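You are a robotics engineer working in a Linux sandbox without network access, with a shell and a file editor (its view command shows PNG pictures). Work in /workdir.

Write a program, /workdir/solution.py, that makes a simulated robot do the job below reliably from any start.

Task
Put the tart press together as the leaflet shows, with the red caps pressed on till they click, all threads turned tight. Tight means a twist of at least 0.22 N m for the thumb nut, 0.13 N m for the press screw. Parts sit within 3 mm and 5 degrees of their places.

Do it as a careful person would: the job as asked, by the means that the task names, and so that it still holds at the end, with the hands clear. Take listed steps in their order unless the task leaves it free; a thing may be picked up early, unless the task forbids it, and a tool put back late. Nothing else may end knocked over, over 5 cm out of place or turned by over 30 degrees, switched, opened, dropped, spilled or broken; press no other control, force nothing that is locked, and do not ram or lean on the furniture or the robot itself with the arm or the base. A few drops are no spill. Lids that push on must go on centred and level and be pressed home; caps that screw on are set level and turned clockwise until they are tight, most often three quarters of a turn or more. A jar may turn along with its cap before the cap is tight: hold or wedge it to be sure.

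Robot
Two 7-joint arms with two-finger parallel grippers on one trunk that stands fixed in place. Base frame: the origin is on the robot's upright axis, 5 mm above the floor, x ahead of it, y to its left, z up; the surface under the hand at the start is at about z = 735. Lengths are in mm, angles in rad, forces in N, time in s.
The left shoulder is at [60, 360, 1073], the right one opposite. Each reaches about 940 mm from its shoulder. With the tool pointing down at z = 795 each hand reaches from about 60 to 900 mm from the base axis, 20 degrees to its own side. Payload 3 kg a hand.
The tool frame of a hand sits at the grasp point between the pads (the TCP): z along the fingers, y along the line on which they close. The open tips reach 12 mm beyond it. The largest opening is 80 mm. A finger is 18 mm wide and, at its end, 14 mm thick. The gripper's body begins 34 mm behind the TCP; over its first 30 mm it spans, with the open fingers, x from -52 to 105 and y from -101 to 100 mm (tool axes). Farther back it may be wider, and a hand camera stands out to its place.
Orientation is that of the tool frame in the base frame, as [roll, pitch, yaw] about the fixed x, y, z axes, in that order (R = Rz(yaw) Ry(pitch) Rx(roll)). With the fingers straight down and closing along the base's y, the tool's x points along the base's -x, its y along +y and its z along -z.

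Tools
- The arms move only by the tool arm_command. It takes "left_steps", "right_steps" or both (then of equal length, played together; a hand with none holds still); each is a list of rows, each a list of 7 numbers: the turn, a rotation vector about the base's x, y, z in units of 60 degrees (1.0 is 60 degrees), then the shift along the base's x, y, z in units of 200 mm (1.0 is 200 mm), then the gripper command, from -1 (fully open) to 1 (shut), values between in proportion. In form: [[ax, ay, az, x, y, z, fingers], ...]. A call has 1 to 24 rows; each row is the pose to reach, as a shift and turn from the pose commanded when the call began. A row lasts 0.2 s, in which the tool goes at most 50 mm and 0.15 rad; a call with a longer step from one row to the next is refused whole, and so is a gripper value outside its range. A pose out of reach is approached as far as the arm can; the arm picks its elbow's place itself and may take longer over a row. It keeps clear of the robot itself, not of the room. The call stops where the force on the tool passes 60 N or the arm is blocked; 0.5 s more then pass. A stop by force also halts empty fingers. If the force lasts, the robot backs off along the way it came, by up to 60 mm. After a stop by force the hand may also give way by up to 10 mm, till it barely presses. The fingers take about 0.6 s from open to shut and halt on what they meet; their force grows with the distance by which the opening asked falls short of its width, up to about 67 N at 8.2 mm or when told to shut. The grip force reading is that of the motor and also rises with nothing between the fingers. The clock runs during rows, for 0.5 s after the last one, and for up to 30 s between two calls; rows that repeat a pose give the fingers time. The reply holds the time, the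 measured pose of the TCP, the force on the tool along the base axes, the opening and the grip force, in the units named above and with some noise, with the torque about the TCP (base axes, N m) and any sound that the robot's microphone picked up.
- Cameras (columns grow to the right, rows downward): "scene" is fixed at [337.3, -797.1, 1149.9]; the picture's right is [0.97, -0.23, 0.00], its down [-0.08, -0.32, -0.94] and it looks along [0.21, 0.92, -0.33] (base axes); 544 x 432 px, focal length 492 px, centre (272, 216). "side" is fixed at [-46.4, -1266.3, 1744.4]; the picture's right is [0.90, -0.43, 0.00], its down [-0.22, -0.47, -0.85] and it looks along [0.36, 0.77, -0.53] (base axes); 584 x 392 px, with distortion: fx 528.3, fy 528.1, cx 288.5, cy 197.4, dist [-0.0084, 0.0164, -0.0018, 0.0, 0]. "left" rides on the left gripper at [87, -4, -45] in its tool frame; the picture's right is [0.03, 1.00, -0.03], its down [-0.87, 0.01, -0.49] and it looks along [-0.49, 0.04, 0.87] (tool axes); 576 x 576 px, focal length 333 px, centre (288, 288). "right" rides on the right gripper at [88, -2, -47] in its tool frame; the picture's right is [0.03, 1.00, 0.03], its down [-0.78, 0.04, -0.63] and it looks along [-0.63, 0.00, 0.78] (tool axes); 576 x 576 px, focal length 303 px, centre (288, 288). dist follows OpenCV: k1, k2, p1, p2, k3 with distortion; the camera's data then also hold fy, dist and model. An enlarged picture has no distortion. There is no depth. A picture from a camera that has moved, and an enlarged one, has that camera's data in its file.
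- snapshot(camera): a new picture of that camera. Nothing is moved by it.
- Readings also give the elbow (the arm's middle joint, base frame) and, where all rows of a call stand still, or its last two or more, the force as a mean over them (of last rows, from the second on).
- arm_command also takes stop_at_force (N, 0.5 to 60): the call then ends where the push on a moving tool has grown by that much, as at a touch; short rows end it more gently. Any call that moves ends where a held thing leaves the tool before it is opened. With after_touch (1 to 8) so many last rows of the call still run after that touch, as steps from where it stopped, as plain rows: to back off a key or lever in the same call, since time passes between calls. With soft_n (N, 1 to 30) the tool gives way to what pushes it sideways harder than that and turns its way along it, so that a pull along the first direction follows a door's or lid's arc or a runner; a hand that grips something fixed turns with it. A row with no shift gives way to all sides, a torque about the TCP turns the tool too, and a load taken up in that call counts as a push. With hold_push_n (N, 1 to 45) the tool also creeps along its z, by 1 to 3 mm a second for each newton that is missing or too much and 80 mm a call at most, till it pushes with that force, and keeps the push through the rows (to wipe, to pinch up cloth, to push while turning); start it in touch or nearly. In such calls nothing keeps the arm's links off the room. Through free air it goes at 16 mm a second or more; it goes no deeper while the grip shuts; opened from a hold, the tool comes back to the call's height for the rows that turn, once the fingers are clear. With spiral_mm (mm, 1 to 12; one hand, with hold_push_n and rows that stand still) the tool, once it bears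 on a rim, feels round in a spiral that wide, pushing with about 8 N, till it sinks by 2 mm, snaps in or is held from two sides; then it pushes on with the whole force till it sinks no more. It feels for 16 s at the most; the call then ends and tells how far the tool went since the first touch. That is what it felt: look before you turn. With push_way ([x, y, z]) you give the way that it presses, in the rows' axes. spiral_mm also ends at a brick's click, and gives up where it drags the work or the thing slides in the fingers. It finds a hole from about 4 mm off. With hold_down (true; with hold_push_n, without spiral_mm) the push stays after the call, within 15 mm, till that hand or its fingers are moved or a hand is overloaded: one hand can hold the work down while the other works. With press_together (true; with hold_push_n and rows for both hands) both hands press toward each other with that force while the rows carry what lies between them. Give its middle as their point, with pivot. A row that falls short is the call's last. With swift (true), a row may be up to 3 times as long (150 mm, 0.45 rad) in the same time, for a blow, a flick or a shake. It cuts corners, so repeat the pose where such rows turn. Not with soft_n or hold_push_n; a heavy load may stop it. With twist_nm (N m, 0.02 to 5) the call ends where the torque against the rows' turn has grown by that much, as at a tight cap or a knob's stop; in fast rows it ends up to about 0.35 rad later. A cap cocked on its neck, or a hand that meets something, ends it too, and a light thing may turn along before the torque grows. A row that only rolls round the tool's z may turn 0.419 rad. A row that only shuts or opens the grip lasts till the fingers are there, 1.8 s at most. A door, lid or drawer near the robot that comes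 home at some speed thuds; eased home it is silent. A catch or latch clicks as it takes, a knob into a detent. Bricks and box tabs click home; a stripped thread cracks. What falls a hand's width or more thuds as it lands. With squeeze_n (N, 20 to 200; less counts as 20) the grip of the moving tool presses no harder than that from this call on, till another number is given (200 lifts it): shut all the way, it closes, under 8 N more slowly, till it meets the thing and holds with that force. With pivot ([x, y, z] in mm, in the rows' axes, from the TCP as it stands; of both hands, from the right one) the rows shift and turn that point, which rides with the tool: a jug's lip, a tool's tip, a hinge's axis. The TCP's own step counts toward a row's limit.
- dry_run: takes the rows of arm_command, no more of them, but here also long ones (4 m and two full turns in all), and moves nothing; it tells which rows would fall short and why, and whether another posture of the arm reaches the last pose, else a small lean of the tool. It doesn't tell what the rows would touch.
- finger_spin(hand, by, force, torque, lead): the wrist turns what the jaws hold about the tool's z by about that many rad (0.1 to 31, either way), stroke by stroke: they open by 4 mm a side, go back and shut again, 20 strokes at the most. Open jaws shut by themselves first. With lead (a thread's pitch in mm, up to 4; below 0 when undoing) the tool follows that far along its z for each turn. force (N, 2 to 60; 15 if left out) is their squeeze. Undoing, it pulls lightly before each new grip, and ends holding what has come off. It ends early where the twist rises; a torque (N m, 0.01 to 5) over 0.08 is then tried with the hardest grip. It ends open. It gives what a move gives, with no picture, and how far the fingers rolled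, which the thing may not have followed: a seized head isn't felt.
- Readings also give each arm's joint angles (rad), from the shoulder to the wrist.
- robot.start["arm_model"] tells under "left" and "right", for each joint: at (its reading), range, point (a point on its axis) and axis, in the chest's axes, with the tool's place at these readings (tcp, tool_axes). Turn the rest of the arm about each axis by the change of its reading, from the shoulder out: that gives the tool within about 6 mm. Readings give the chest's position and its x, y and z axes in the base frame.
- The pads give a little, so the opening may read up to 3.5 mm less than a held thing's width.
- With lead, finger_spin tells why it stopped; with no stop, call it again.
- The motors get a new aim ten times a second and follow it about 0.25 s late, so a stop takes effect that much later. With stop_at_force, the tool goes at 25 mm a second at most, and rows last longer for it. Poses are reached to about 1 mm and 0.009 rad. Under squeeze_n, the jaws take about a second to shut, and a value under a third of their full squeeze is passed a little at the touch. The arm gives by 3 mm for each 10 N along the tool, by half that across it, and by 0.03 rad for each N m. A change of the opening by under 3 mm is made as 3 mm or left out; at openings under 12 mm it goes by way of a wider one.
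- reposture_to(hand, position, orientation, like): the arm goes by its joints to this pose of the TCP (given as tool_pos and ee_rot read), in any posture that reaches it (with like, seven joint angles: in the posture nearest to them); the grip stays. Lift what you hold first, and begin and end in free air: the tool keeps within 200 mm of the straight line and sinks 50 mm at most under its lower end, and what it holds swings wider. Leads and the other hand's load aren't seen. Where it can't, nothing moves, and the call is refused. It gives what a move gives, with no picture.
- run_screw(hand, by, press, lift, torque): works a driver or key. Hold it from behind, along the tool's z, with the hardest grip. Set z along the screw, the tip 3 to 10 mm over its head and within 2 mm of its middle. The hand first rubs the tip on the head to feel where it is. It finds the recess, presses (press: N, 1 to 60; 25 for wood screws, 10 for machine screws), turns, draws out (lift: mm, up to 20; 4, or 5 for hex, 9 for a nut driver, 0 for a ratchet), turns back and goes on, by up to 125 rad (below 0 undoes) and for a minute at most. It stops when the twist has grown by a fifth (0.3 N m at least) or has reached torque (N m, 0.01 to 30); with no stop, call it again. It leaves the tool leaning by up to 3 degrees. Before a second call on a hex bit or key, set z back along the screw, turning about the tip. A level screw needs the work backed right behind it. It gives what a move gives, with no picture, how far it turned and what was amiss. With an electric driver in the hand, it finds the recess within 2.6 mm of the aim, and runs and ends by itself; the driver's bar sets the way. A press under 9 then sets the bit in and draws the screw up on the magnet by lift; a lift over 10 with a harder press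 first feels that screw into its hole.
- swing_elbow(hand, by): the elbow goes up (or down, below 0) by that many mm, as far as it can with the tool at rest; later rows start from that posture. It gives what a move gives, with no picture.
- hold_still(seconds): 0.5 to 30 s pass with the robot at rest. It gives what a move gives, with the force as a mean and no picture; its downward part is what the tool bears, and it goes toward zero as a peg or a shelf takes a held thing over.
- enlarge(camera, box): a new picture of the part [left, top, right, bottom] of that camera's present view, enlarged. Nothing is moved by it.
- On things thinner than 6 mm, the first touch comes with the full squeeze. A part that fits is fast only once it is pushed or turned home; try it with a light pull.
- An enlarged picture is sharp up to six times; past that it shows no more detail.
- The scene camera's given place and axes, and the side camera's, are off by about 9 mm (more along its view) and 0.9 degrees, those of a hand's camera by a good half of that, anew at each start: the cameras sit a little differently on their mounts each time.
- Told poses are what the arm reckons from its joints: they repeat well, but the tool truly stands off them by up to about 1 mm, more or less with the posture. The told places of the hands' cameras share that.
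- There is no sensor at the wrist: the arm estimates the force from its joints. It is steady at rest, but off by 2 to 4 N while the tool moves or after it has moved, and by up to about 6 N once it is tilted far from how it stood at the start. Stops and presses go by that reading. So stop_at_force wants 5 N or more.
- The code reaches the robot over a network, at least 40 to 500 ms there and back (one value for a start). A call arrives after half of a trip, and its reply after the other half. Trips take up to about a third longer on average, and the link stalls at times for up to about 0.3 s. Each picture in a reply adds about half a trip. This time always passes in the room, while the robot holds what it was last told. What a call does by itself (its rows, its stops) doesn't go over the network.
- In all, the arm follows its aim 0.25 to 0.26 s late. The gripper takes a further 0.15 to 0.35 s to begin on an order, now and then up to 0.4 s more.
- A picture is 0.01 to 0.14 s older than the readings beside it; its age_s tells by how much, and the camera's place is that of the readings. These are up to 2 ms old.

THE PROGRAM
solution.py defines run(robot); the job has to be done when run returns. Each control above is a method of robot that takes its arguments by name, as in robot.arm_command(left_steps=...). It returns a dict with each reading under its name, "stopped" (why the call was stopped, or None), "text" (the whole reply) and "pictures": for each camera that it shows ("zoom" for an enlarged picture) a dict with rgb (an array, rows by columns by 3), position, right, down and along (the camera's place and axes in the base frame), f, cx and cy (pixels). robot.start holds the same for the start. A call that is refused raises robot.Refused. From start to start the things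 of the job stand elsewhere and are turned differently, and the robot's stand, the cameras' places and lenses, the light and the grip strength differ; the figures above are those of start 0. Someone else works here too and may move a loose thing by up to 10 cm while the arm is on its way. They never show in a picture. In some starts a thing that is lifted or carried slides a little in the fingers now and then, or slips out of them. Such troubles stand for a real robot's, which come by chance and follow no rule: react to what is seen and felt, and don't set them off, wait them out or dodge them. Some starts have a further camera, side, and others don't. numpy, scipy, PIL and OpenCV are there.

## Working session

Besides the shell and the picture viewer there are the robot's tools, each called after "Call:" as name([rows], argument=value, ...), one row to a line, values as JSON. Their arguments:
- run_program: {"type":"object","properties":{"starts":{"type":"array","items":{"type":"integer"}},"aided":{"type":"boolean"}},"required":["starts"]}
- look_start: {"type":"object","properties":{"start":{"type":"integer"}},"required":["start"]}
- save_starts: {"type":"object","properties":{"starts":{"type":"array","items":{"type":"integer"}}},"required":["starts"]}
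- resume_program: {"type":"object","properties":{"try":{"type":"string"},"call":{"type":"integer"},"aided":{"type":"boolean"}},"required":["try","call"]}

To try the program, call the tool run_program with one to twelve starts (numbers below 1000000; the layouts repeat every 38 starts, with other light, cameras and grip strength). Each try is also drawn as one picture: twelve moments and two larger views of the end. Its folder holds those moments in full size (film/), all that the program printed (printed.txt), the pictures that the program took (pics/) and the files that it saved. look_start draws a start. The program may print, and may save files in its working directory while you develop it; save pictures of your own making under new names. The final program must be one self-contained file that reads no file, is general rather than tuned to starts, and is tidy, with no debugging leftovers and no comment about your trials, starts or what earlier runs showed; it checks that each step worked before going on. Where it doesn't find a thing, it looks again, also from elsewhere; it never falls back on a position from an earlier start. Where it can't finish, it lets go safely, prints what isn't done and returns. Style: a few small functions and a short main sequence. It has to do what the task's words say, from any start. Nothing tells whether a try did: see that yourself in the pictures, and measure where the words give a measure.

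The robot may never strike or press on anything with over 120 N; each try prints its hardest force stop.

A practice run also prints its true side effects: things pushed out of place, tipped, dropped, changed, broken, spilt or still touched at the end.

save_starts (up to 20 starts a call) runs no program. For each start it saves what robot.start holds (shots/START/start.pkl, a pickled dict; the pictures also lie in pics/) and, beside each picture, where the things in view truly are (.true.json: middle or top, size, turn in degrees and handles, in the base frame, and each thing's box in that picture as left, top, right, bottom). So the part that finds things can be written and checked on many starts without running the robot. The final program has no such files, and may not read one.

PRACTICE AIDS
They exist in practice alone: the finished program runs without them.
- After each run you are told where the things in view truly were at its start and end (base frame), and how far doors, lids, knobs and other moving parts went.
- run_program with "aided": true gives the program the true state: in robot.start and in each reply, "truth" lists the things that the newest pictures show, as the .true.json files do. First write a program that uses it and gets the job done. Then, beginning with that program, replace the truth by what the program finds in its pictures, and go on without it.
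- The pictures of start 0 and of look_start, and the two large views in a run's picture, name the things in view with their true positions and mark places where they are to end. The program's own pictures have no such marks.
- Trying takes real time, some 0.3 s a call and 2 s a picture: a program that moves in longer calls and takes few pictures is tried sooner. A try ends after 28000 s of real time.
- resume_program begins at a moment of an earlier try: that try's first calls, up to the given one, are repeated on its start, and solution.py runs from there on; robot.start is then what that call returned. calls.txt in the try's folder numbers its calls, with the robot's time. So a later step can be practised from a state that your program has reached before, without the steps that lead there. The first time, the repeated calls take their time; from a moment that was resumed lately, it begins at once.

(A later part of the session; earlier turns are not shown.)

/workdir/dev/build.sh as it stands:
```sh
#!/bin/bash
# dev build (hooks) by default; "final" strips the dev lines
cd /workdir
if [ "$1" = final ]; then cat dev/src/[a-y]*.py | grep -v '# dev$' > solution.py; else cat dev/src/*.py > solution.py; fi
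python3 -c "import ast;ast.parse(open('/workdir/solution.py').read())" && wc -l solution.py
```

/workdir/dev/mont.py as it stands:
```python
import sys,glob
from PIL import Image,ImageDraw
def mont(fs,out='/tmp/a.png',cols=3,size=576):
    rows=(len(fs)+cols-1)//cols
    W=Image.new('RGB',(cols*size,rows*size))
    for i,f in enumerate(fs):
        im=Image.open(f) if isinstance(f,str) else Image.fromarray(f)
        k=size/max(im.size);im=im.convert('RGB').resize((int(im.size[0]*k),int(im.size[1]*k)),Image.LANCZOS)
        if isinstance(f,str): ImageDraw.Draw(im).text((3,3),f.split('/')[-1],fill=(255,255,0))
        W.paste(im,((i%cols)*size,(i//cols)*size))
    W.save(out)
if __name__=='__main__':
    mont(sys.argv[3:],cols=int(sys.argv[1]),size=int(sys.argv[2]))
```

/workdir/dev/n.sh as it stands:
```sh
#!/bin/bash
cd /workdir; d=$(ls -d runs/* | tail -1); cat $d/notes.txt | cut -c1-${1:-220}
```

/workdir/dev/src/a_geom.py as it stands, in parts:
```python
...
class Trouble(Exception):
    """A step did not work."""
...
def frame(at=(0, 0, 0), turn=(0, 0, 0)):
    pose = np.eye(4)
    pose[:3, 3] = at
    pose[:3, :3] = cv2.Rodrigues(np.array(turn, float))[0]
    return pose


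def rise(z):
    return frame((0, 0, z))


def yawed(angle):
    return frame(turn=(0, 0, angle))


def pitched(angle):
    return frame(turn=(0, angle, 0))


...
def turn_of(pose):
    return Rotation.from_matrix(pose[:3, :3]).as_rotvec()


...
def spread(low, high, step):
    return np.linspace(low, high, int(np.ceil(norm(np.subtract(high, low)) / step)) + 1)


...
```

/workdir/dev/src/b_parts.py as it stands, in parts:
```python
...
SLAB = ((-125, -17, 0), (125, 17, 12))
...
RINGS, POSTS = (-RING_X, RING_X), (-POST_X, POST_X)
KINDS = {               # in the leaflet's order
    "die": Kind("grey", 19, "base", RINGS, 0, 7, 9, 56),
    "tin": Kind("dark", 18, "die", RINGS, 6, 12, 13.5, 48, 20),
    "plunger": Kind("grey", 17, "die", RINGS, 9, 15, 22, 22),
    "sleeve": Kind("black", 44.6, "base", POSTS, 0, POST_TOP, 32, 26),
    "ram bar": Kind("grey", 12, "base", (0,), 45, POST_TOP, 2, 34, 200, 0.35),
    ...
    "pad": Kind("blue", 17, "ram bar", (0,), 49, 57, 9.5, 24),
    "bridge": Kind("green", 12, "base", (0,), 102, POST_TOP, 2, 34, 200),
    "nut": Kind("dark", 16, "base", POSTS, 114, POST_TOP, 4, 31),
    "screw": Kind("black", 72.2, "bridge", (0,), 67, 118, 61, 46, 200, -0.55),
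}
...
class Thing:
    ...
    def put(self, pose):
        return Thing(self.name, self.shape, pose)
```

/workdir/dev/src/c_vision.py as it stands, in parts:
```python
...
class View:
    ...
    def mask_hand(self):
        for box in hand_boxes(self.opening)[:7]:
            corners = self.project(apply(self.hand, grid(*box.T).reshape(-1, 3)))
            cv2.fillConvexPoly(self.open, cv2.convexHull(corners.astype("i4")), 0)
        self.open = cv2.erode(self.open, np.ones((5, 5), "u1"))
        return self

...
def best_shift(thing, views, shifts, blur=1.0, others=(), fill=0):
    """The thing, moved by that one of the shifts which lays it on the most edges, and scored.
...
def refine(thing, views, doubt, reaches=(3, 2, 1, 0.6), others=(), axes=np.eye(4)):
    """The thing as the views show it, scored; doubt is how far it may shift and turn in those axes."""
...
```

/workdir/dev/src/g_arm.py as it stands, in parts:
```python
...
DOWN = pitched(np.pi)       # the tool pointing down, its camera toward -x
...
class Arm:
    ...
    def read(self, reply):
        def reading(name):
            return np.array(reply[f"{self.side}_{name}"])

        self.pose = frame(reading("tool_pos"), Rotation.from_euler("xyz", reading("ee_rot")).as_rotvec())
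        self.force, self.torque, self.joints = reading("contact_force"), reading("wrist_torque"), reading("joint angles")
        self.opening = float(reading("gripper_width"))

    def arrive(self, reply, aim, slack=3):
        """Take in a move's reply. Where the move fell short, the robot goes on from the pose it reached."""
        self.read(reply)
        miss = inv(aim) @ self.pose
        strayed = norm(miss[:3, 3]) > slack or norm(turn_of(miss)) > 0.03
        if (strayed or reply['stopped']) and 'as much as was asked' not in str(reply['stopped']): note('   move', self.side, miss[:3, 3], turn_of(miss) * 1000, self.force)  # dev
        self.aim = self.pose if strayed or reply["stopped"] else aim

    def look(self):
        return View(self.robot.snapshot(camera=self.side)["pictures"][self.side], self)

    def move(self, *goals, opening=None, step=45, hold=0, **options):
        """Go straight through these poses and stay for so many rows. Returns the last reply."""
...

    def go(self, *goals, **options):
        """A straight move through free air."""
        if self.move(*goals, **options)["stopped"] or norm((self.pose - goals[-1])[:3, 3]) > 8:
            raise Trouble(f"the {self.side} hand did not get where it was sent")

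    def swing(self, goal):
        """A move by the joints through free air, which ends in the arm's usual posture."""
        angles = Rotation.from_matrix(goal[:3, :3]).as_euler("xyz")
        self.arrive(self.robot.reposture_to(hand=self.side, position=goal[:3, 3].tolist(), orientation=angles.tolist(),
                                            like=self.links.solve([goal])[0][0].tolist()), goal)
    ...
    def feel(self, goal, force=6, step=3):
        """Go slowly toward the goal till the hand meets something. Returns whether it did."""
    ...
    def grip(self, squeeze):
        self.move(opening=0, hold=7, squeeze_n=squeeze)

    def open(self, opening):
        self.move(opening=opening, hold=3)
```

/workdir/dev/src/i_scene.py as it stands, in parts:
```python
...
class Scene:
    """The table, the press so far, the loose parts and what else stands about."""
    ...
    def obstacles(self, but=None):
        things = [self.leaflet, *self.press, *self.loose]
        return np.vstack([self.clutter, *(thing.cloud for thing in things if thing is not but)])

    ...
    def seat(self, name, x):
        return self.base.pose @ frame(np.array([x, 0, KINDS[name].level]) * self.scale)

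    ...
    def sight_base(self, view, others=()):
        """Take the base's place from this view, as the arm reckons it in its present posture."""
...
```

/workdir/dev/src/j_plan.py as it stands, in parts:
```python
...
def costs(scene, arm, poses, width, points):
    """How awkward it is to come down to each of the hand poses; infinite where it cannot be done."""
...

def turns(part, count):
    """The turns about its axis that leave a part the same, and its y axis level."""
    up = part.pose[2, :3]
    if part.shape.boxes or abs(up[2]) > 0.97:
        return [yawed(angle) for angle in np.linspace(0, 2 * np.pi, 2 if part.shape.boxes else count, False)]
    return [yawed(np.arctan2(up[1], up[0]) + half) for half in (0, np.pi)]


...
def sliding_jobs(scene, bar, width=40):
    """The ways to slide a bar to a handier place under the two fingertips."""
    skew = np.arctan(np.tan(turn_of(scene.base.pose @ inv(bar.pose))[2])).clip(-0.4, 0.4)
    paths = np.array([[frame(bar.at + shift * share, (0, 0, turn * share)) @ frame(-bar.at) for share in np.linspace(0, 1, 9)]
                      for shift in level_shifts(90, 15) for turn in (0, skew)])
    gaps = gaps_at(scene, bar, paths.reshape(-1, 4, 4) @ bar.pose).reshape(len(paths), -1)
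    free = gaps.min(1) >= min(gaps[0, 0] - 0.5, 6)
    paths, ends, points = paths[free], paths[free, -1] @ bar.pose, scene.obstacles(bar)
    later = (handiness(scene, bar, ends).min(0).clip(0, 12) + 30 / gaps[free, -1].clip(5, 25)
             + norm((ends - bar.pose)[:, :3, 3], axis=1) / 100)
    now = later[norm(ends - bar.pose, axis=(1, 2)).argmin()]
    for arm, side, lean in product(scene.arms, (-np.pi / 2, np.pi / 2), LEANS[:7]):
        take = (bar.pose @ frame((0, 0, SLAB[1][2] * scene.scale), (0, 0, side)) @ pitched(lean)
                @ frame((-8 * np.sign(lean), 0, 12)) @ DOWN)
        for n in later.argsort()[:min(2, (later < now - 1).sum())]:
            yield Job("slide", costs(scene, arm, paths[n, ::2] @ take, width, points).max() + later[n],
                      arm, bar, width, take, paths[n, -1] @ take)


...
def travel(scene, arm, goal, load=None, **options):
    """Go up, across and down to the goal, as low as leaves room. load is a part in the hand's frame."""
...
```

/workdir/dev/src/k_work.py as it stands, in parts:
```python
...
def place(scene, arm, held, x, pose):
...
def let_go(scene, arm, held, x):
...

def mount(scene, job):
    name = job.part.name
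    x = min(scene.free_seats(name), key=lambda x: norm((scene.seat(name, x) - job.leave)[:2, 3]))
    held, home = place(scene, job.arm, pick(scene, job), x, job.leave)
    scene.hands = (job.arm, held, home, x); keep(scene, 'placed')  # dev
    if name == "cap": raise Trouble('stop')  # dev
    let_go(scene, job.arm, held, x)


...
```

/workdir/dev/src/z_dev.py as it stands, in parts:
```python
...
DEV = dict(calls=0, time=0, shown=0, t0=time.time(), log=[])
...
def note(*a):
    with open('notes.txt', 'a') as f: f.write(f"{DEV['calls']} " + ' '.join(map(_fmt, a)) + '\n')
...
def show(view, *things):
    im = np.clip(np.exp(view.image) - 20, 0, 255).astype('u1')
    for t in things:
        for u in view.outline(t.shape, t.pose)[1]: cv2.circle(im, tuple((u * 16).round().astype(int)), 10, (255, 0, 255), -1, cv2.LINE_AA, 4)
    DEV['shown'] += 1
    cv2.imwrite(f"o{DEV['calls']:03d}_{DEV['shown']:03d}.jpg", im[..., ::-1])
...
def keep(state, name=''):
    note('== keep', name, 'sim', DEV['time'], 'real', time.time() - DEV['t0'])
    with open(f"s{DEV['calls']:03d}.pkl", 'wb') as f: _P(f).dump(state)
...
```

```bash
cd /workdir/dev; python3 - <<'EOF'
p='src/g_arm.py';s=open(p).read()
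s=s.replace('''    def arrive(self, reply, aim, slack=3):''','''    def arrive(self, reply, aim):''')
s=s.replace("strayed = norm(miss[:3, 3]) > slack or norm(turn_of(miss)) > 0.03","strayed = norm(miss[:3, 3]) > 3 + 0.6 * norm(self.force) or norm(turn_of(miss)) > 0.05")
s=s.replace('''        """A straight move through free air."""
        if self.move(*goals, **options)["stopped"] or norm((self.pose - goals[-1])[:3, 3]) > 8:
            raise Trouble(f"the {self.side} hand did not get where it was sent")
''','''        """A straight move through free air."""
        for _ in range(2):
            if self.move(goal, **options)["stopped"]:
                break
            if norm((self.pose - goal)[:3, 3]) < 4:
                return
        raise Trouble(f"the {self.side} hand did not get where it was sent")
''').replace("def go(self, *goals,","def go(self, goal,")
s=s.replace('''        self.opening = float(reading("gripper_width"))
''','''        self.opening, self.heard = float(reading("gripper_width")), str(reply.get("heard", ""))
''')
open(p,'w').write(s)
p='src/j_plan.py';s=open(p).read()
s=s.replace('''        take = (bar.pose @ frame((0, 0, SLAB[1][2] * scene.scale), (0, 0, side)) @ pitched(lean)
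                @ frame((-8 * np.sign(lean), 0, 12)) @ DOWN)
''','''        take = tips_on(bar.pose @ frame((0, 0, SLAB[1][2] * scene.scale), (0, 0, side)), lean)
''')
s=s.replace('''def turns(part''','''def tips_on(place, lean):
    """The hand's pose with its fingertips resting on the place."""
    return place @ pitched(lean) @ frame((-8 * np.sign(lean), 0, 12)) @ DOWN


def turns(part''')
open(p,'w').write(s)
p='src/k_work.py';s=open(p).read()
s=s.replace('''def mount(scene, job):''','''def press_home(scene, arm, name, x, force=45):
    """Press on a part in its seat with the fingertips: astride the post and leaning clear of it, if it has one."""
    lean, opening = (0.72, 15) if KINDS[name].seats == POSTS else (0, 0)
    top, points = rise(scene.shapes[name].height), scene.obstacles()
    ways = np.array([tips_on(top @ yawed(turn), lean) for turn in np.arange(0, 6.28, 0.1)])
    high = points[points[:, 2] > (scene.seat(name, x) @ top)[2, 3] + 8]
    way = ways[costs(scene, arm, scene.seat(name, x) @ ways, opening, high).argmin()]
    note('  press', costs(scene, arm, scene.seat(name, x) @ ways, opening, high).min(), (scene.seat(name, x) @ way)[:3, 2])  # dev
    travel(scene, arm, rise(65) @ scene.seat(name, x) @ way, opening=opening, hold=4)
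    scene.sight_base(arm.look().mask_hand())
    home = scene.seat(name, x) @ way
    arm.go(rise(15) @ home, step=15)
    arm.feel(rise(-3) @ home); note('  touch', (arm.pose - home)[:3, 3])  # dev
    for k in range(8 * (name == 'bush')): arm.move(rise(-2) @ arm.aim, hold=1); note('  push', (arm.pose - home)[:3, 3], arm.force)  # dev
    arm.move(rise(2) @ home)  # dev
    arm.feel(rise(-35) @ home, force, 2.5)
    note('  pressed', (arm.pose - home)[:3, 3], arm.force)  # dev
    clicked = "snap" in arm.heard or "click" in arm.heard
    arm.go(rise(65) @ home, step=15)
    return clicked


def mount(scene, job):''')
s=s.replace('''    if name == "cap": raise Trouble('stop')  # dev
    let_go(scene, job.arm, held, x)
''','''    if name == "nut": raise Trouble('stop')  # dev
    let_go(scene, job.arm, held, x)
    if name in ("bush", "cap", "pad"):
        press_home(scene, job.arm, name, x)
''')
open(p,'w').write(s)
EOF
cat > exp.py <<'EOF'
_run0 = _run
def _run(robot):
    scene = Scene([Arm(robot, "left"), Arm(robot, "right")])
    arm, held, home, x = scene.hands
    let_go(scene, arm, held, x)
    for px in POSTS: press_home(scene, arm, 'bush', px)
    press_home(scene, arm, 'cap', x)
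    _run0(robot)
EOF
./build.sh
```

```text
1251 solution.py
```

Call:
resume_program(try="018_start0", call=359, aided=true)

```text
start 0: the program ran to its end; ended at 939 s after 136 calls; force stops 0; side effects: press nut is still touched; picture: runs/020_start0/film.png
truly, at the start (base frame, mm): press die middle [605.0, 419.0, 744.0], turned -105.0 degrees; fluted tart tin middle [374.0, -148.0, 743.0], turned -85.0 degrees; press plunger middle [523.0, 28.0, 762.0], turned -65.0 degrees; stop sleeve middle [620.0, -232.0, 756.0], turned -159.0 degrees; guide bush middle [441.0, -84.0, 744.0], turned 46.0 degrees; press die middle [780.0, -194.0, 744.0], turned -137.0 degrees; fluted tart tin middle [481.0, 70.0, 743.0], turned -95.0 degrees; press plunger middle [466.0, 390.0, 762.0], turned -29.0 degrees; stop sleeve middle [751.0, 198.0, 756.0], turned -109.0 degrees; guide bush middle [568.0, -328.0, 744.0], turned -138.0 degrees; ram bar middle [668.0, 79.0, 740.0], turned -79.0 degrees; thrust pad middle [456.0, 153.0, 743.0], turned 27.0 degrees; press bridge middle [741.0, 17.0, 742.0], turned -86.0 degrees; plunger cap middle [729.0, -179.0, 743.0], turned -91.0 degrees; thumb nut middle [809.0, -46.0, 742.0], turned 1.0 degrees; plunger cap middle [748.0, -146.0, 743.0], turned -89.0 degrees
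truly, at the end (base frame, mm): press die middle [590.0, 69.0, 762.0], turned -163.0 degrees; fluted tart tin middle [593.0, -20.0, 767.0], turned -23.0 degrees; press plunger middle [593.0, -20.0, 789.0], turned -3.0 degrees; stop sleeve middle [594.0, -74.0, 774.0], turned -156.0 degrees; guide bush middle [588.0, 122.0, 806.0], turned 49.0 degrees; press die middle [592.0, -20.0, 762.0], turned -75.0 degrees; fluted tart tin middle [590.0, 69.0, 767.0], turned -154.0 degrees; press plunger middle [590.0, 70.0, 789.0], turned -87.0 degrees; stop sleeve middle [588.0, 122.0, 774.0], turned -107.0 degrees; guide bush middle [594.0, -73.0, 806.0], turned -136.0 degrees; ram bar middle [591.0, 25.0, 801.0], turned 92.0 degrees; thrust pad middle [591.0, 25.0, 807.0], turned -23.0 degrees; press bridge middle [591.0, 25.0, 854.0], turned -88.0 degrees; plunger cap middle [593.0, -20.0, 815.0], turned 1.0 degrees; thumb nut middle [809.0, -46.0, 742.0], turned 1.0 degrees; plunger cap middle [590.0, 70.0, 815.0], turned 178.0 degrees
: raise Trouble('stop')  # dev
                      ^^^^^^^^^^^^^^^^^^^^^
<run_path>.Trouble: stop
```

```bash
/workdir/dev/n.sh | grep -v 'travel\|held\|keep placed'
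```

```text
362   base [-0.08 -0.27 0.15] -0.22 0.76
362   seated [0.10 -0.01 1.52] [-0.17 0.44] 0.81
362   press 3.31 [-0.61 0.25 -0.75]
366   base [-0.02 0.21 -0.10] -2.35 0.78
368   touch [0.44 -0.27 3.27]
369   push [0.64 -0.17 1.67] [-0.20 -0.90 3.20]
370   push [0.34 -0.17 1.57] [0.70 -1.20 6.30]
371   push [0.64 0.03 1.27] [-2.60 -1.40 10.50]
372   push [0.64 0.03 1.17] [-5.30 -2.80 16.40]
373   push [0.64 0.03 1.17] [-7.20 -3.70 21.40]
374   push [0.64 0.13 1.17] [-6.40 -4.20 25.40]
375   push [0.64 0.13 1.17] [-8.20 -5.10 30.20]
376   push [0.74 0.13 1.17] [-9.30 -5.50 32.80]
378   pressed [1.74 -0.07 1.47] [2.30 -2.90 4.60]
379   press 3.31 [-0.61 0.25 -0.75]
383   base [0.21 0.25 -0.27] 0.52 0.83
385   touch [0.56 0.12 1.75]
386   push [0.76 0.32 1.75] [-0.50 -2.90 3.70]
387   push [0.76 0.32 1.65] [-2.20 -4.00 8.10]
388   push [0.66 0.32 1.55] [-0.90 -4.80 11.70]
389   push [0.76 0.32 1.55] [-4.80 -6.20 15.70]
390   push [0.76 0.42 1.55] [-3.60 -6.70 19.60]
391   push [0.76 0.32 1.55] [-3.00 -4.90 22.90]
392   push [0.76 0.42 1.45] [-6.40 -8.90 26.90]
393   push [0.76 0.42 1.45] [-5.70 -7.30 30.50]
395   pressed [0.96 -0.38 1.75] [1.20 -3.10 4.60]
396   press 0.97 [0.00 -0.00 -1.00]
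400   base [0.01 -0.34 0.21] 0.82 0.74
402   touch [0.58 0.55 2.71]
404    * arm_command {'heard': 'snap'}
404   pressed [1.78 0.35 1.21] [0.00 -1.40 6.30]
405 == keep cap sim 776.10 real 149.11
405 mount cap right 2.78 [730.38 -179.72 733.68] [-0.82 -0.57 -0.00] [592.78 -19.95 821.89] [0.60 -0.80 0.00]
409   loose [-0.02 0.72 0.01] 0.88
413   gripped 19.30 20.46 [-0.30 0.10 15.06] [-1.20 -1.40 2.00]
418   base [-0.16 -0.62 -0.05] -0.01 0.78
419   over [0.41 0.43 0.65] [1.65 3.97 3.25] [-1.60 -0.40 1.40]
420   down True [-0.09 0.43 1.28] 0.00 [-1.60 0.60 2.80]
423   base [-0.01 0.16 0.08] -0.20 0.76
423   seated [-0.04 -0.10 1.08] [3.78 -2.58] 0.85
423   press 0.97 [0.00 -0.00 -1.00]
427   base [0.08 -0.11 -0.25] -0.43 0.78
429   touch [0.44 0.72 2.51]
431    * arm_command {'heard': 'snap'}
431   pressed [1.54 0.22 1.71] [-0.90 -0.90 3.60]
432 == keep pad sim 828.50 real 198.14
432 mount pad left 2.35 [456.83 152.52 733.68] [-1.00 -0.00 0.00] [591.28 24.11 819.34] [-0.60 0.80 -0.00]
439   loose [-0.61 0.47 -0.08] 0.91
443   gripped 21.00 22.32 [0.11 -0.17 21.77] [0.20 -0.30 0.30]
448   base [-0.27 0.39 -1.00] -1.13 0.85
449   over [0.41 -0.31 0.08] [2.76 2.30 1.43] [0.10 0.80 0.00]
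450   down True [0.71 -0.51 0.42] 0.00 [0.20 0.60 0.40]
453   base [0.18 -0.05 -0.14] 0.19 0.81
453   seated [0.08 0.05 0.28] [3.15 -1.60] 0.89
453   press 0.96 [0.00 -0.00 -1.00]
457   base [-0.23 -0.03 -0.11] 0.62 0.78
459   touch [0.84 -0.82 2.20]
461   pressed [1.14 -0.82 2.40] [0.80 0.20 2.50]
462 == keep bridge sim 882.80 real 245.90
462 mount bridge left 2.22 [742.00 16.94 733.68] [-0.08 1.00 0.00] [590.96 24.42 860.42] [-0.03 1.00 -0.00]
466   loose [-0.73 -0.25 -0.05] 0.88
470   gripped 31.50 31.63 [-0.18 -0.18 13.99] [1.00 -1.20 1.50]
475   base [0.22 -0.00 0.04] 0.53 -0.01
476   over [0.11 -0.19 -0.01] [1.31 -2.84 -1.51] [0.20 -1.80 -1.70]
477   down False [0.31 -0.09 -1.41] 0 [-2.30 -1.30 3.40]
480   base [0.03 0.30 -0.29] -0.81 0.78
480   seated [0.22 -0.20 -0.96] [-0.92 -2.57] 0.78
480 == keep nut sim 913.50 real 277.57
480 mount nut left 2.30 [723.38 343.44 733.68] [-1.00 0.00 0.00] [593.91 -72.91 873.15] [-1.00 -0.03 -0.00]
484   loose [-1.03 0.86 0.09] 0.84
488   gripped 29.00 28.84 [0.44 0.32 15.67] [-1.30 -1.30 -0.80]
493   base [-0.01 -0.61 0.06] -1.57 0.77
494   over [0.48 0.09 0.36] [0.17 -0.60 3.24] [0.20 -1.00 -0.60]
495   down True [-0.12 0.69 7.60] 0 [0.30 -0.60 -0.50]
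495   File "<string>", line 8, in _run
  File "solution.py", line 1183, in run
    ACTIONS[job.action](scene, job)
  File "solution.py", line 1167, in mount
    if name == "nut": raise Trouble('stop')  # dev
<run_path>.Trouble: stop
495 == end sim 939.00 real 296.88
```

```bash
cd /workdir/dev; cat > exp.py <<'EOF'
def _run(robot):
    scene = Scene([Arm(robot, "left"), Arm(robot, "right")])
    arm, held, home, x = scene.hands
    for k in range(5):
        r = robot.finger_spin(hand=arm.side, by=6.28, lead=1.25, torque=0.3, force=20)
        arm.read(r)
        note('spin', r['time_s'], (arm.pose - home)[:3, 3], turn_of(inv(home) @ arm.pose), arm.force, arm.torque, arm.opening)
        if k == 0: note(r['text'][:300].replace('\n', ' | '))
        v = arm.look().mask_hand()
        t = best_shift(held.put(scene.seat('nut', x)), [v], spread(-3, 12, .5)[:, None] * (0, 0, 1), 1)
        t = refine(t, [v], (0.5, 0.5, 3, 0.02, 0.02, 0), (1.2, 0.7))
        note('  nut', t.at - scene.seat('nut', x)[:3, 3], t.score); show(v, t)
        if r['stopped']: break
    keep(scene)
EOF
echo /workdir/runs/020_start0/s495.pkl > resume.txt
```

```text
(no output)
```

Call:
resume_program(try="020_start0", call=495, aided=true)

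```text
start 0: the program ran to its end; ended at 1088 s after 10 calls; force stops 0; side effects: the hand isn't clear of press bridge; picture: runs/021_start0/film.png
truly, at the start (base frame, mm): press die middle [605.0, 419.0, 744.0], turned -105.0 degrees; fluted tart tin middle [374.0, -148.0, 743.0], turned -85.0 degrees; press plunger middle [523.0, 28.0, 762.0], turned -65.0 degrees; stop sleeve middle [620.0, -232.0, 756.0], turned -159.0 degrees; guide bush middle [441.0, -84.0, 744.0], turned 46.0 degrees; press die middle [780.0, -194.0, 744.0], turned -137.0 degrees; fluted tart tin middle [481.0, 70.0, 743.0], turned -95.0 degrees; press plunger middle [466.0, 390.0, 762.0], turned -29.0 degrees; stop sleeve middle [751.0, 198.0, 756.0], turned -109.0 degrees; guide bush middle [568.0, -328.0, 744.0], turned -138.0 degrees; ram bar middle [668.0, 79.0, 740.0], turned -79.0 degrees; thrust pad middle [456.0, 153.0, 743.0], turned 27.0 degrees; press bridge middle [741.0, 17.0, 742.0], turned -86.0 degrees; plunger cap middle [729.0, -179.0, 743.0], turned -91.0 degrees; thumb nut middle [809.0, -46.0, 742.0], turned 1.0 degrees; plunger cap middle [748.0, -146.0, 743.0], turned -89.0 degrees
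truly, at the end (base frame, mm): press die middle [590.0, 69.0, 762.0], turned -163.0 degrees; fluted tart tin middle [593.0, -20.0, 767.0], turned -23.0 degrees; press plunger middle [593.0, -20.0, 789.0], turned -4.0 degrees; stop sleeve middle [594.0, -74.0, 774.0], turned -156.0 degrees; guide bush middle [588.0, 122.0, 806.0], turned 49.0 degrees; press die middle [592.0, -20.0, 762.0], turned -75.0 degrees; fluted tart tin middle [590.0, 70.0, 767.0], turned -154.0 degrees; press plunger middle [590.0, 70.0, 789.0], turned -86.0 degrees; stop sleeve middle [588.0, 122.0, 774.0], turned -107.0 degrees; guide bush middle [594.0, -73.0, 806.0], turned -136.0 degrees; ram bar middle [591.0, 25.0, 801.0], turned 92.0 degrees; thrust pad middle [591.0, 25.0, 807.0], turned -26.0 degrees; press bridge middle [590.0, 24.0, 854.0], turned -88.0 degrees; plunger cap middle [593.0, -20.0, 815.0], turned 1.0 degrees; thumb nut middle [809.0, -46.0, 742.0], turned 1.0 degrees; plunger cap middle [590.0, 70.0, 815.0], turned 178.0 degrees
```

```bash
/workdir/dev/n.sh 420
```

```text
496    * finger_spin {'fingers rolled': 6.283, 'strokes': 3}
496 spin 959.20 [-0.82 0.49 7.30] [-0.01 0.00 3.14] [0.50 -0.40 -0.40] [0.08 -0.02 -0.05] 45.10
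496 time_s: 959.2 | left_tool_pos: [593.8, -73.3, 880.9] | left_ee_rot: [-3.138, 0.005, 0.033] | left_contact_force: [0.5, -0.4, -0.4] | left_mean force: [0.57, -0.47, -0.61] | left_wrist_torque: [0.08, -0.02, -0.05] | left_gripper_width: 45.1 | left_grip_force: 0.0 | left_joint angles: [0.253, 0.719, 0.517, 1.623, -0.
497   nut [0.10 0.08 6.11] 0.58
498    * finger_spin {'fingers rolled': 6.283, 'strokes': 3}
498 spin 991.50 [-0.12 0.49 6.30] [-0.01 0.01 3.14] [-0.50 -1.00 -0.70] [0.08 0.15 -0.21] 45.10
499   nut [0.11 -0.06 5.01] 0.63
500    * finger_spin {'fingers rolled': 6.283, 'strokes': 3}
500 spin 1023.20 [0.38 0.19 5.30] [0.01 -0.03 -3.14] [0.70 0.80 0.50] [-0.15 0.15 -0.01] 45.10
501   nut [0.11 -0.10 3.49] 0.60
502    * finger_spin {'fingers rolled': 6.283, 'strokes': 3}
502 spin 1054.80 [-0.32 0.69 3.80] [0.02 -0.04 -3.13] [0.20 -1.30 -0.20] [0.20 -0.13 -0.08] 45.10
503   nut [0.11 -0.06 2.40] 0.60
504    * finger_spin {'fingers rolled': 6.283, 'strokes': 3}
504 spin 1086.80 [-0.42 0.39 2.60] [0.02 -0.06 -3.12] [-0.60 -0.90 1.00] [0.13 -0.13 -0.01] 44.90
505   nut [0.01 0.03 1.01] 0.62
505 == keep  sim 1086.80 real 380.68
505 == end sim 1086.80 real 380.69
```

```bash
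cd /workdir/dev; cat > exp.py <<'EOF'
def _run(robot):
    scene = Scene([Arm(robot, "left"), Arm(robot, "right")])
    arm, held, home, x = scene.hands
    arm.aim = arm.pose; arm.fingers = -0.1
    axis = scene.seat('nut', x); z = (arm.pose - axis)[2, 3] - 1
    def at(angle): return frame(axis[:3, 3] + (0, 0, z), turn_of(home)) @ yawed(angle)
    arm.go(at(1.5)); arm.go(at(0), hold=2)
    r = robot.finger_spin(hand=arm.side, by=20, lead=1.25, torque=0.3, force=20)
    arm.read(r); arm.aim = arm.pose
    note('spin', r['time_s'], (arm.pose - home)[:3, 3], turn_of(inv(home) @ arm.pose), arm.force, arm.torque, arm.opening)
    z = (arm.pose - axis)[2, 3]
    arm.go(at(1.5)); arm.go(at(0), hold=2); note(arm.joints, arm.torque)
    for sq in (20, 200):
        arm.grip(sq); note('grip', sq, arm.torque, arm.force, arm.opening)
        out = []
        for k in range(1, 13):
            arm.move(at(k * 0.06), hold=2); out.append(f'{turn_of(inv(home) @ arm.pose)[2]:.2f}:{arm.torque[2]:.2f}')
        note(' '.join(out))
        arm.open(40); arm.go(at(0), hold=2); note('open', arm.torque)
EOF
echo /workdir/runs/021_start0/s505.pkl > resume.txt
```

```text
(no output)
```

Call:
resume_program(try="021_start0", call=505, aided=true)

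```text
start 0: the program ran to its end; ended at 1220 s after 35 calls; force stops 0; side effects: the hand isn't clear of press bridge; picture: runs/022_start0/film.png
truly, at the start (base frame, mm): press die middle [605.0, 419.0, 744.0], turned -105.0 degrees; fluted tart tin middle [374.0, -148.0, 743.0], turned -85.0 degrees; press plunger middle [523.0, 28.0, 762.0], turned -65.0 degrees; stop sleeve middle [620.0, -232.0, 756.0], turned -159.0 degrees; guide bush middle [441.0, -84.0, 744.0], turned 46.0 degrees; press die middle [780.0, -194.0, 744.0], turned -137.0 degrees; fluted tart tin middle [481.0, 70.0, 743.0], turned -95.0 degrees; press plunger middle [466.0, 390.0, 762.0], turned -29.0 degrees; stop sleeve middle [751.0, 198.0, 756.0], turned -109.0 degrees; guide bush middle [568.0, -328.0, 744.0], turned -138.0 degrees; ram bar middle [668.0, 79.0, 740.0], turned -79.0 degrees; thrust pad middle [456.0, 153.0, 743.0], turned 27.0 degrees; press bridge middle [741.0, 17.0, 742.0], turned -86.0 degrees; plunger cap middle [729.0, -179.0, 743.0], turned -91.0 degrees; thumb nut middle [809.0, -46.0, 742.0], turned 1.0 degrees; plunger cap middle [748.0, -146.0, 743.0], turned -89.0 degrees
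truly, at the end (base frame, mm): press die middle [590.0, 69.0, 762.0], turned -163.0 degrees; fluted tart tin middle [593.0, -20.0, 767.0], turned -23.0 degrees; press plunger middle [593.0, -20.0, 789.0], turned -4.0 degrees; stop sleeve middle [594.0, -74.0, 774.0], turned -156.0 degrees; guide bush middle [588.0, 122.0, 806.0], turned 49.0 degrees; press die middle [592.0, -20.0, 762.0], turned -75.0 degrees; fluted tart tin middle [590.0, 70.0, 767.0], turned -154.0 degrees; press plunger middle [590.0, 70.0, 789.0], turned -86.0 degrees; stop sleeve middle [588.0, 122.0, 774.0], turned -107.0 degrees; guide bush middle [594.0, -73.0, 806.0], turned -136.0 degrees; ram bar middle [591.0, 25.0, 801.0], turned 92.0 degrees; thrust pad middle [591.0, 25.0, 807.0], turned -26.0 degrees; press bridge middle [591.0, 24.0, 854.0], turned -88.0 degrees; plunger cap middle [593.0, -20.0, 815.0], turned 1.0 degrees; thumb nut middle [809.0, -46.0, 742.0], turned 1.0 degrees; plunger cap middle [590.0, 70.0, 815.0], turned 178.0 degrees
```

```bash
/workdir/dev/n.sh 420
```

```text
508    * finger_spin {'fingers rolled': 15.813, 'strokes': 7}
508 spin 1161.00 [-1.12 0.09 -1.40] [0.00 -0.01 2.29] [-1.00 -0.60 1.00] [0.12 -0.07 0.03] 45.10
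510 [0.65 0.66 0.04 1.64 -0.02 0.85 0.71] [0.24 0.12 0.01]
511 grip 20 [0.33 0.24 0.01] [0.30 -0.70 0.10] 29.20
523 0.05:0.07 0.12:0.06 0.17:0.18 0.23:0.06 0.29:0.17 0.35:0.30 0.40:0.22 0.47:0.13 0.53:-0.01 0.59:0.26 0.65:0.32 0.71:0.30
525 open [0.21 -0.06 -0.03]
526 grip 200 [-0.04 -0.05 -0.33] [1.50 -2.70 -0.40] 28.80
538 0.05:0.33 0.11:0.21 0.17:0.47 0.23:0.29 0.28:0.55 0.34:0.89 0.40:0.53 0.46:0.83 0.52:0.91 0.57:0.60 0.63:0.07 0.70:0.67
540 open [0.15 0.00 -0.22]
540 == end sim 1219.40 real 230.49
```

```bash
cd /workdir; grep -n 'finger_spin' runs/022_start0/calls.txt | cut -c1-400 | tail -2; python3 dev/mont.py 2 500 runs/021_start0/o497_001.jpg runs/021_start0/pics/505_left.png 2>&1 | tail -1; ls runs/021_start0/pics | tail -3
```

```text
504:504 1086.8 s finger_spin
508:508 1161.0 s finger_spin
FileNotFoundError: [Errno 2] No such file or directory: 'runs/021_start0/pics/505_left.png'
566_left.png
569_left.json
569_left.png
```

```bash
cd /workdir/dev; sed -i 's/"base", (0,), 102, POST_TOP/"base", (0,), 101, POST_TOP/; s/POSTS, 114, POST_TOP/POSTS, 113, POST_TOP/; s/(0,), 67, 118, 61/(0,), 67, 117, 61/' src/b_parts.py
python3 - <<'EOF'
p='src/k_work.py';s=open(p).read()
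s=s.replace('''    if name == "nut": raise Trouble('stop')  # dev
''','''    if name == "screw": raise Trouble('stop')  # dev
    if name == "nut":
        tighten(scene, job.arm, held, home)
''')
s=s.replace('''def mount(scene, job):''','''def tighten(scene, arm, held, home):
    for by, torque in ((31, .4), (31, .4), (3, .4), (3, .4), (3, .7)):
        reply = arm.robot.finger_spin(hand=arm.side, by=by, lead=1.25, torque=torque, force=25)
        arm.read(reply)
        arm.aim, arm.fingers = arm.pose, 1 - arm.opening / 40
        note('  spin', reply['stopped'], (arm.pose - home)[:3, 3], turn_of(inv(home) @ arm.pose), arm.torque, reply['text'].split('chest axes')[-1][70:].replace('\\n', '|'))  # dev
        arm.look(); note([{k: v for k, v in t.items() if k in ('centre', 'turn', 'turned', 'yaw', 'yaw_deg')} for t in DEV['truth'] if 'nut' in t['name']])  # dev
        back = rise((arm.pose - home)[2, 3]) @ home
        arm.move(back @ yawed(turn_of(inv(home) @ arm.pose @ yawed(-1.5))[2] / 2 + 0.75), back)


def mount(scene, job):''')
s=s.replace('''    for k in range(8 * (name == 'bush')): arm.move(rise(-2) @ arm.aim, hold=1); note('  push', (arm.pose - home)[:3, 3], arm.force)  # dev
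    arm.move(rise(2) @ home)  # dev
''','').replace('''    arm.feel(rise(-3) @ home); note('  touch', (arm.pose - home)[:3, 3])  # dev
''','')
open(p,'w').write(s)
EOF
cat > exp.py <<'EOF'
_run0 = _run
def _run(robot):
    scene = Scene([Arm(robot, "left"), Arm(robot, "right")])
    arm, held, home, x = scene.hands
    arm.read(robot.start); arm.aim = arm.pose; arm.fingers = 0; DEV['calls'] = 540
    let_go(scene, arm, held, x)
    note(DEV['truth'][0])
    _run0(robot)
EOF
./build.sh
```

```text
1261 solution.py
```

Call:
resume_program(try="022_start0", call=540, aided=true)

```text
start 0: the program ran to its end; ended at 1576 s after 90 calls; force stops 0; side effects: press screw is still touched; picture: runs/023_start0/film.png
truly, at the start (base frame, mm): press die middle [605.0, 419.0, 744.0], turned -105.0 degrees; fluted tart tin middle [374.0, -148.0, 743.0], turned -85.0 degrees; press plunger middle [523.0, 28.0, 762.0], turned -65.0 degrees; stop sleeve middle [620.0, -232.0, 756.0], turned -159.0 degrees; guide bush middle [441.0, -84.0, 744.0], turned 46.0 degrees; press die middle [780.0, -194.0, 744.0], turned -137.0 degrees; fluted tart tin middle [481.0, 70.0, 743.0], turned -95.0 degrees; press plunger middle [466.0, 390.0, 762.0], turned -29.0 degrees; stop sleeve middle [751.0, 198.0, 756.0], turned -109.0 degrees; guide bush middle [568.0, -328.0, 744.0], turned -138.0 degrees; ram bar middle [668.0, 79.0, 740.0], turned -79.0 degrees; thrust pad middle [456.0, 153.0, 743.0], turned 27.0 degrees; press bridge middle [741.0, 17.0, 742.0], turned -86.0 degrees; plunger cap middle [729.0, -179.0, 743.0], turned -91.0 degrees; thumb nut middle [809.0, -46.0, 742.0], turned 1.0 degrees; plunger cap middle [748.0, -146.0, 743.0], turned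 -89.0 degrees
truly, at the end (base frame, mm): press die middle [590.0, 69.0, 762.0], turned -163.0 degrees; fluted tart tin middle [593.0, -20.0, 767.0], turned -23.0 degrees; press plunger middle [593.0, -20.0, 789.0], turned -4.0 degrees; stop sleeve middle [594.0, -74.0, 774.0], turned -156.0 degrees; guide bush middle [588.0, 122.0, 806.0], turned 49.0 degrees; press die middle [592.0, -20.0, 762.0], turned -75.0 degrees; fluted tart tin middle [590.0, 70.0, 767.0], turned -154.0 degrees; press plunger middle [590.0, 70.0, 789.0], turned -86.0 degrees; stop sleeve middle [588.0, 122.0, 774.0], turned -107.0 degrees; guide bush middle [594.0, -73.0, 806.0], turned -136.0 degrees; ram bar middle [591.0, 25.0, 801.0], turned 92.0 degrees; thrust pad middle [591.0, 25.0, 807.0], turned -26.0 degrees; press bridge middle [591.0, 24.0, 854.0], turned -88.0 degrees; plunger cap middle [593.0, -20.0, 815.0], turned 1.0 degrees; thumb nut middle [588.0, 123.0, 865.0], turned 61.0 degrees; plunger cap middle [590.0, 70.0, 815.0], turned 178.0 degrees
raise Trouble('stop')  # dev
                        ^^^^^^^^^^^^^^^^^^^^^
<run_path>.Trouble: stop
```

```bash
/workdir/dev/n.sh 330 | grep -v 'travel\|keep placed'
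```

```text
543   base [-0.08 0.00 0.48] 0.82 0.79
543   seated [0.18 0.12 -0.36] [-7.91 1.87] 0.82
543 {'name': 'press die', 'centre': [590.0, 69.0, 762.0], 'size': [52.0, 52.0, 18.0], 'yaw': -163.0, 'tilt': 0, 'foot_top_z': [753.0, 771.0]}
543 == keep nut sim 1223.10 real 116.07
543 move nut right 5.52 [809.98 -45.72 733.68] [-0.97 -0.17 -0.20] [458.63 -0.24 749.26] [-0.97 -0.17 -0.20]
550   loose [0.18 -0.00 0.08] 0.87
553   held [1.41 -0.47 14.83] [-189.92 -1.45] 0.54
554   gripped 28.60 28.84 [1.41 -0.47 14.83] [-2.70 -1.10 0.70]
559   held [1.46 -0.42 14.31] [-186.05 -1.41] 0.75
561   set down True [1.02 0.65 1.19]
564   loose [-0.18 0.05 0.07] 0.85
564 == keep nut sim 1267.90 real 147.65
564 mount nut right 2.10 [459.82 0.05 733.75] [-1.00 0.00 -0.00] [588.21 121.73 872.28] [-1.00 -0.03 -0.00]
568   loose [-0.24 0.19 0.06] 0.84
571   held [-0.08 -0.18 15.14] [12.46 -0.61] 0.80
572   gripped 27.90 28.84 [-0.08 -0.18 15.14] [-0.40 -1.00 1.40]
577   held [0.15 -0.17 15.12] [14.22 -0.59] 0.93
577   base [0.53 0.48 1.50] 0.65 0.77
578   over [-0.24 0.11 -0.25] [0.19 -0.21 0.59] [-1.10 0.10 1.70]
579   down True [-0.24 -0.09 8.02] 0 [-1.10 0.60 1.00]
580    * finger_spin {'fingers rolled': 17.104, 'strokes': 6}
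580   spin None [-0.74 -0.49 4.72] [-0.02 -0.01 1.39] [0.39 0.02 -0.24] 17.104|strokes: 6
581 ({'centre': [588.0, 123.0, 870.0], 'yaw': 102.0})
583    * finger_spin {'fingers rolled': 16.93, 'strokes': 6}
583   spin None [-0.54 -0.49 1.62] [-0.00 -0.00 1.23] [0.16 -0.11 -0.18] 16.93|strokes: 6
584 ({'centre': [588.0, 123.0, 867.0], 'yaw': -144.0})
586    * finger_spin {'fingers rolled': 3.002, 'strokes': 2}
586   spin None [-0.84 -0.19 1.32] [-0.01 -0.00 0.91] [0.03 0.12 -0.14] 3.002|strokes: 2
587 ({'centre': [588.0, 123.0, 866.0], 'yaw': 45.0})
589    * finger_spin {'fingers rolled': 3.002, 'strokes': 2}
589   spin None [-0.74 0.01 0.72] [-0.00 -0.00 0.91] [0.04 -0.07 -0.11] 3.002|strokes: 2
590 ({'centre': [588.0, 123.0, 866.0], 'yaw': -126.0})
592    * finger_spin {'fingers rolled': 3.002, 'strokes': 2}
592   spin None [-0.54 -0.29 0.22] [-0.01 -0.00 0.90] [-0.12 0.10 -0.08] 3.002|strokes: 2
593 ({'centre': [588.0, 123.0, 865.0], 'yaw': 61.0})
597   base [0.09 0.13 0.27] 0.03 0.76
597   seated [-0.04 0.17 -0.53] [-4.50 1.79] 0.76
597 == keep screw sim 1511.80 real 319.35
597 move screw right 7.97 [527.52 -258.66 738.29] [-0.22 -0.97 -0.02] [409.49 -0.00 762.79] [1.00 -0.00 -0.02]
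601   loose [0.23 1.77 0.12] 0.48
604   held [59.73 -0.12 21.91] [-963.74 -0.03] 0.48
605   gripped 43.50 42.79 [59.73 -0.12 21.91] [-1.80 -0.90 1.60]
610   held [60.07 -0.12 21.64] [-966.41 0.02] 0.38
612   set down True [-0.09 -0.18 1.23]
615   loose [0.79 -3.20 0.08] 0.50
615 == keep screw sim 1545.10 real 341.72
615 mount screw right 3.78 [469.37 -3.20 738.36] [0.74 0.03 0.67] [587.94 24.60 883.26] [-0.85 -0.02 -0.52]
619   loose [1.42 0.23 0.04] 0.41
622   held [31.33 0.04 58.89] [-519.89 1.14] 0.32
623   gripped 42.40 42.79 [31.33 0.04 58.89] [-0.70 -1.10 1.70]
628   held [31.88 0.03 58.90] [-524.51 1.18] 0.31
628   base [-0.31 -0.56 -0.17] 0.55 0.61
629   over [0.16 -0.33 -0.06] [3.52 2.24 0.96] [-0.60 -0.80 -0.30]
630   down True [1.06 -0.03 41.75] 0 [1.70 -0.10 1.50]
630   File "<string>", line 8, in _run
  File "solution.py", line 1193, in run
    ACTIONS[job.action](scene, job)
  File "solution.py", line 1175, in mount
    if name == "screw": raise Trouble('stop')  # dev
<run_path>.Trouble: stop
630 == end sim 1575.60 real 362.77
```

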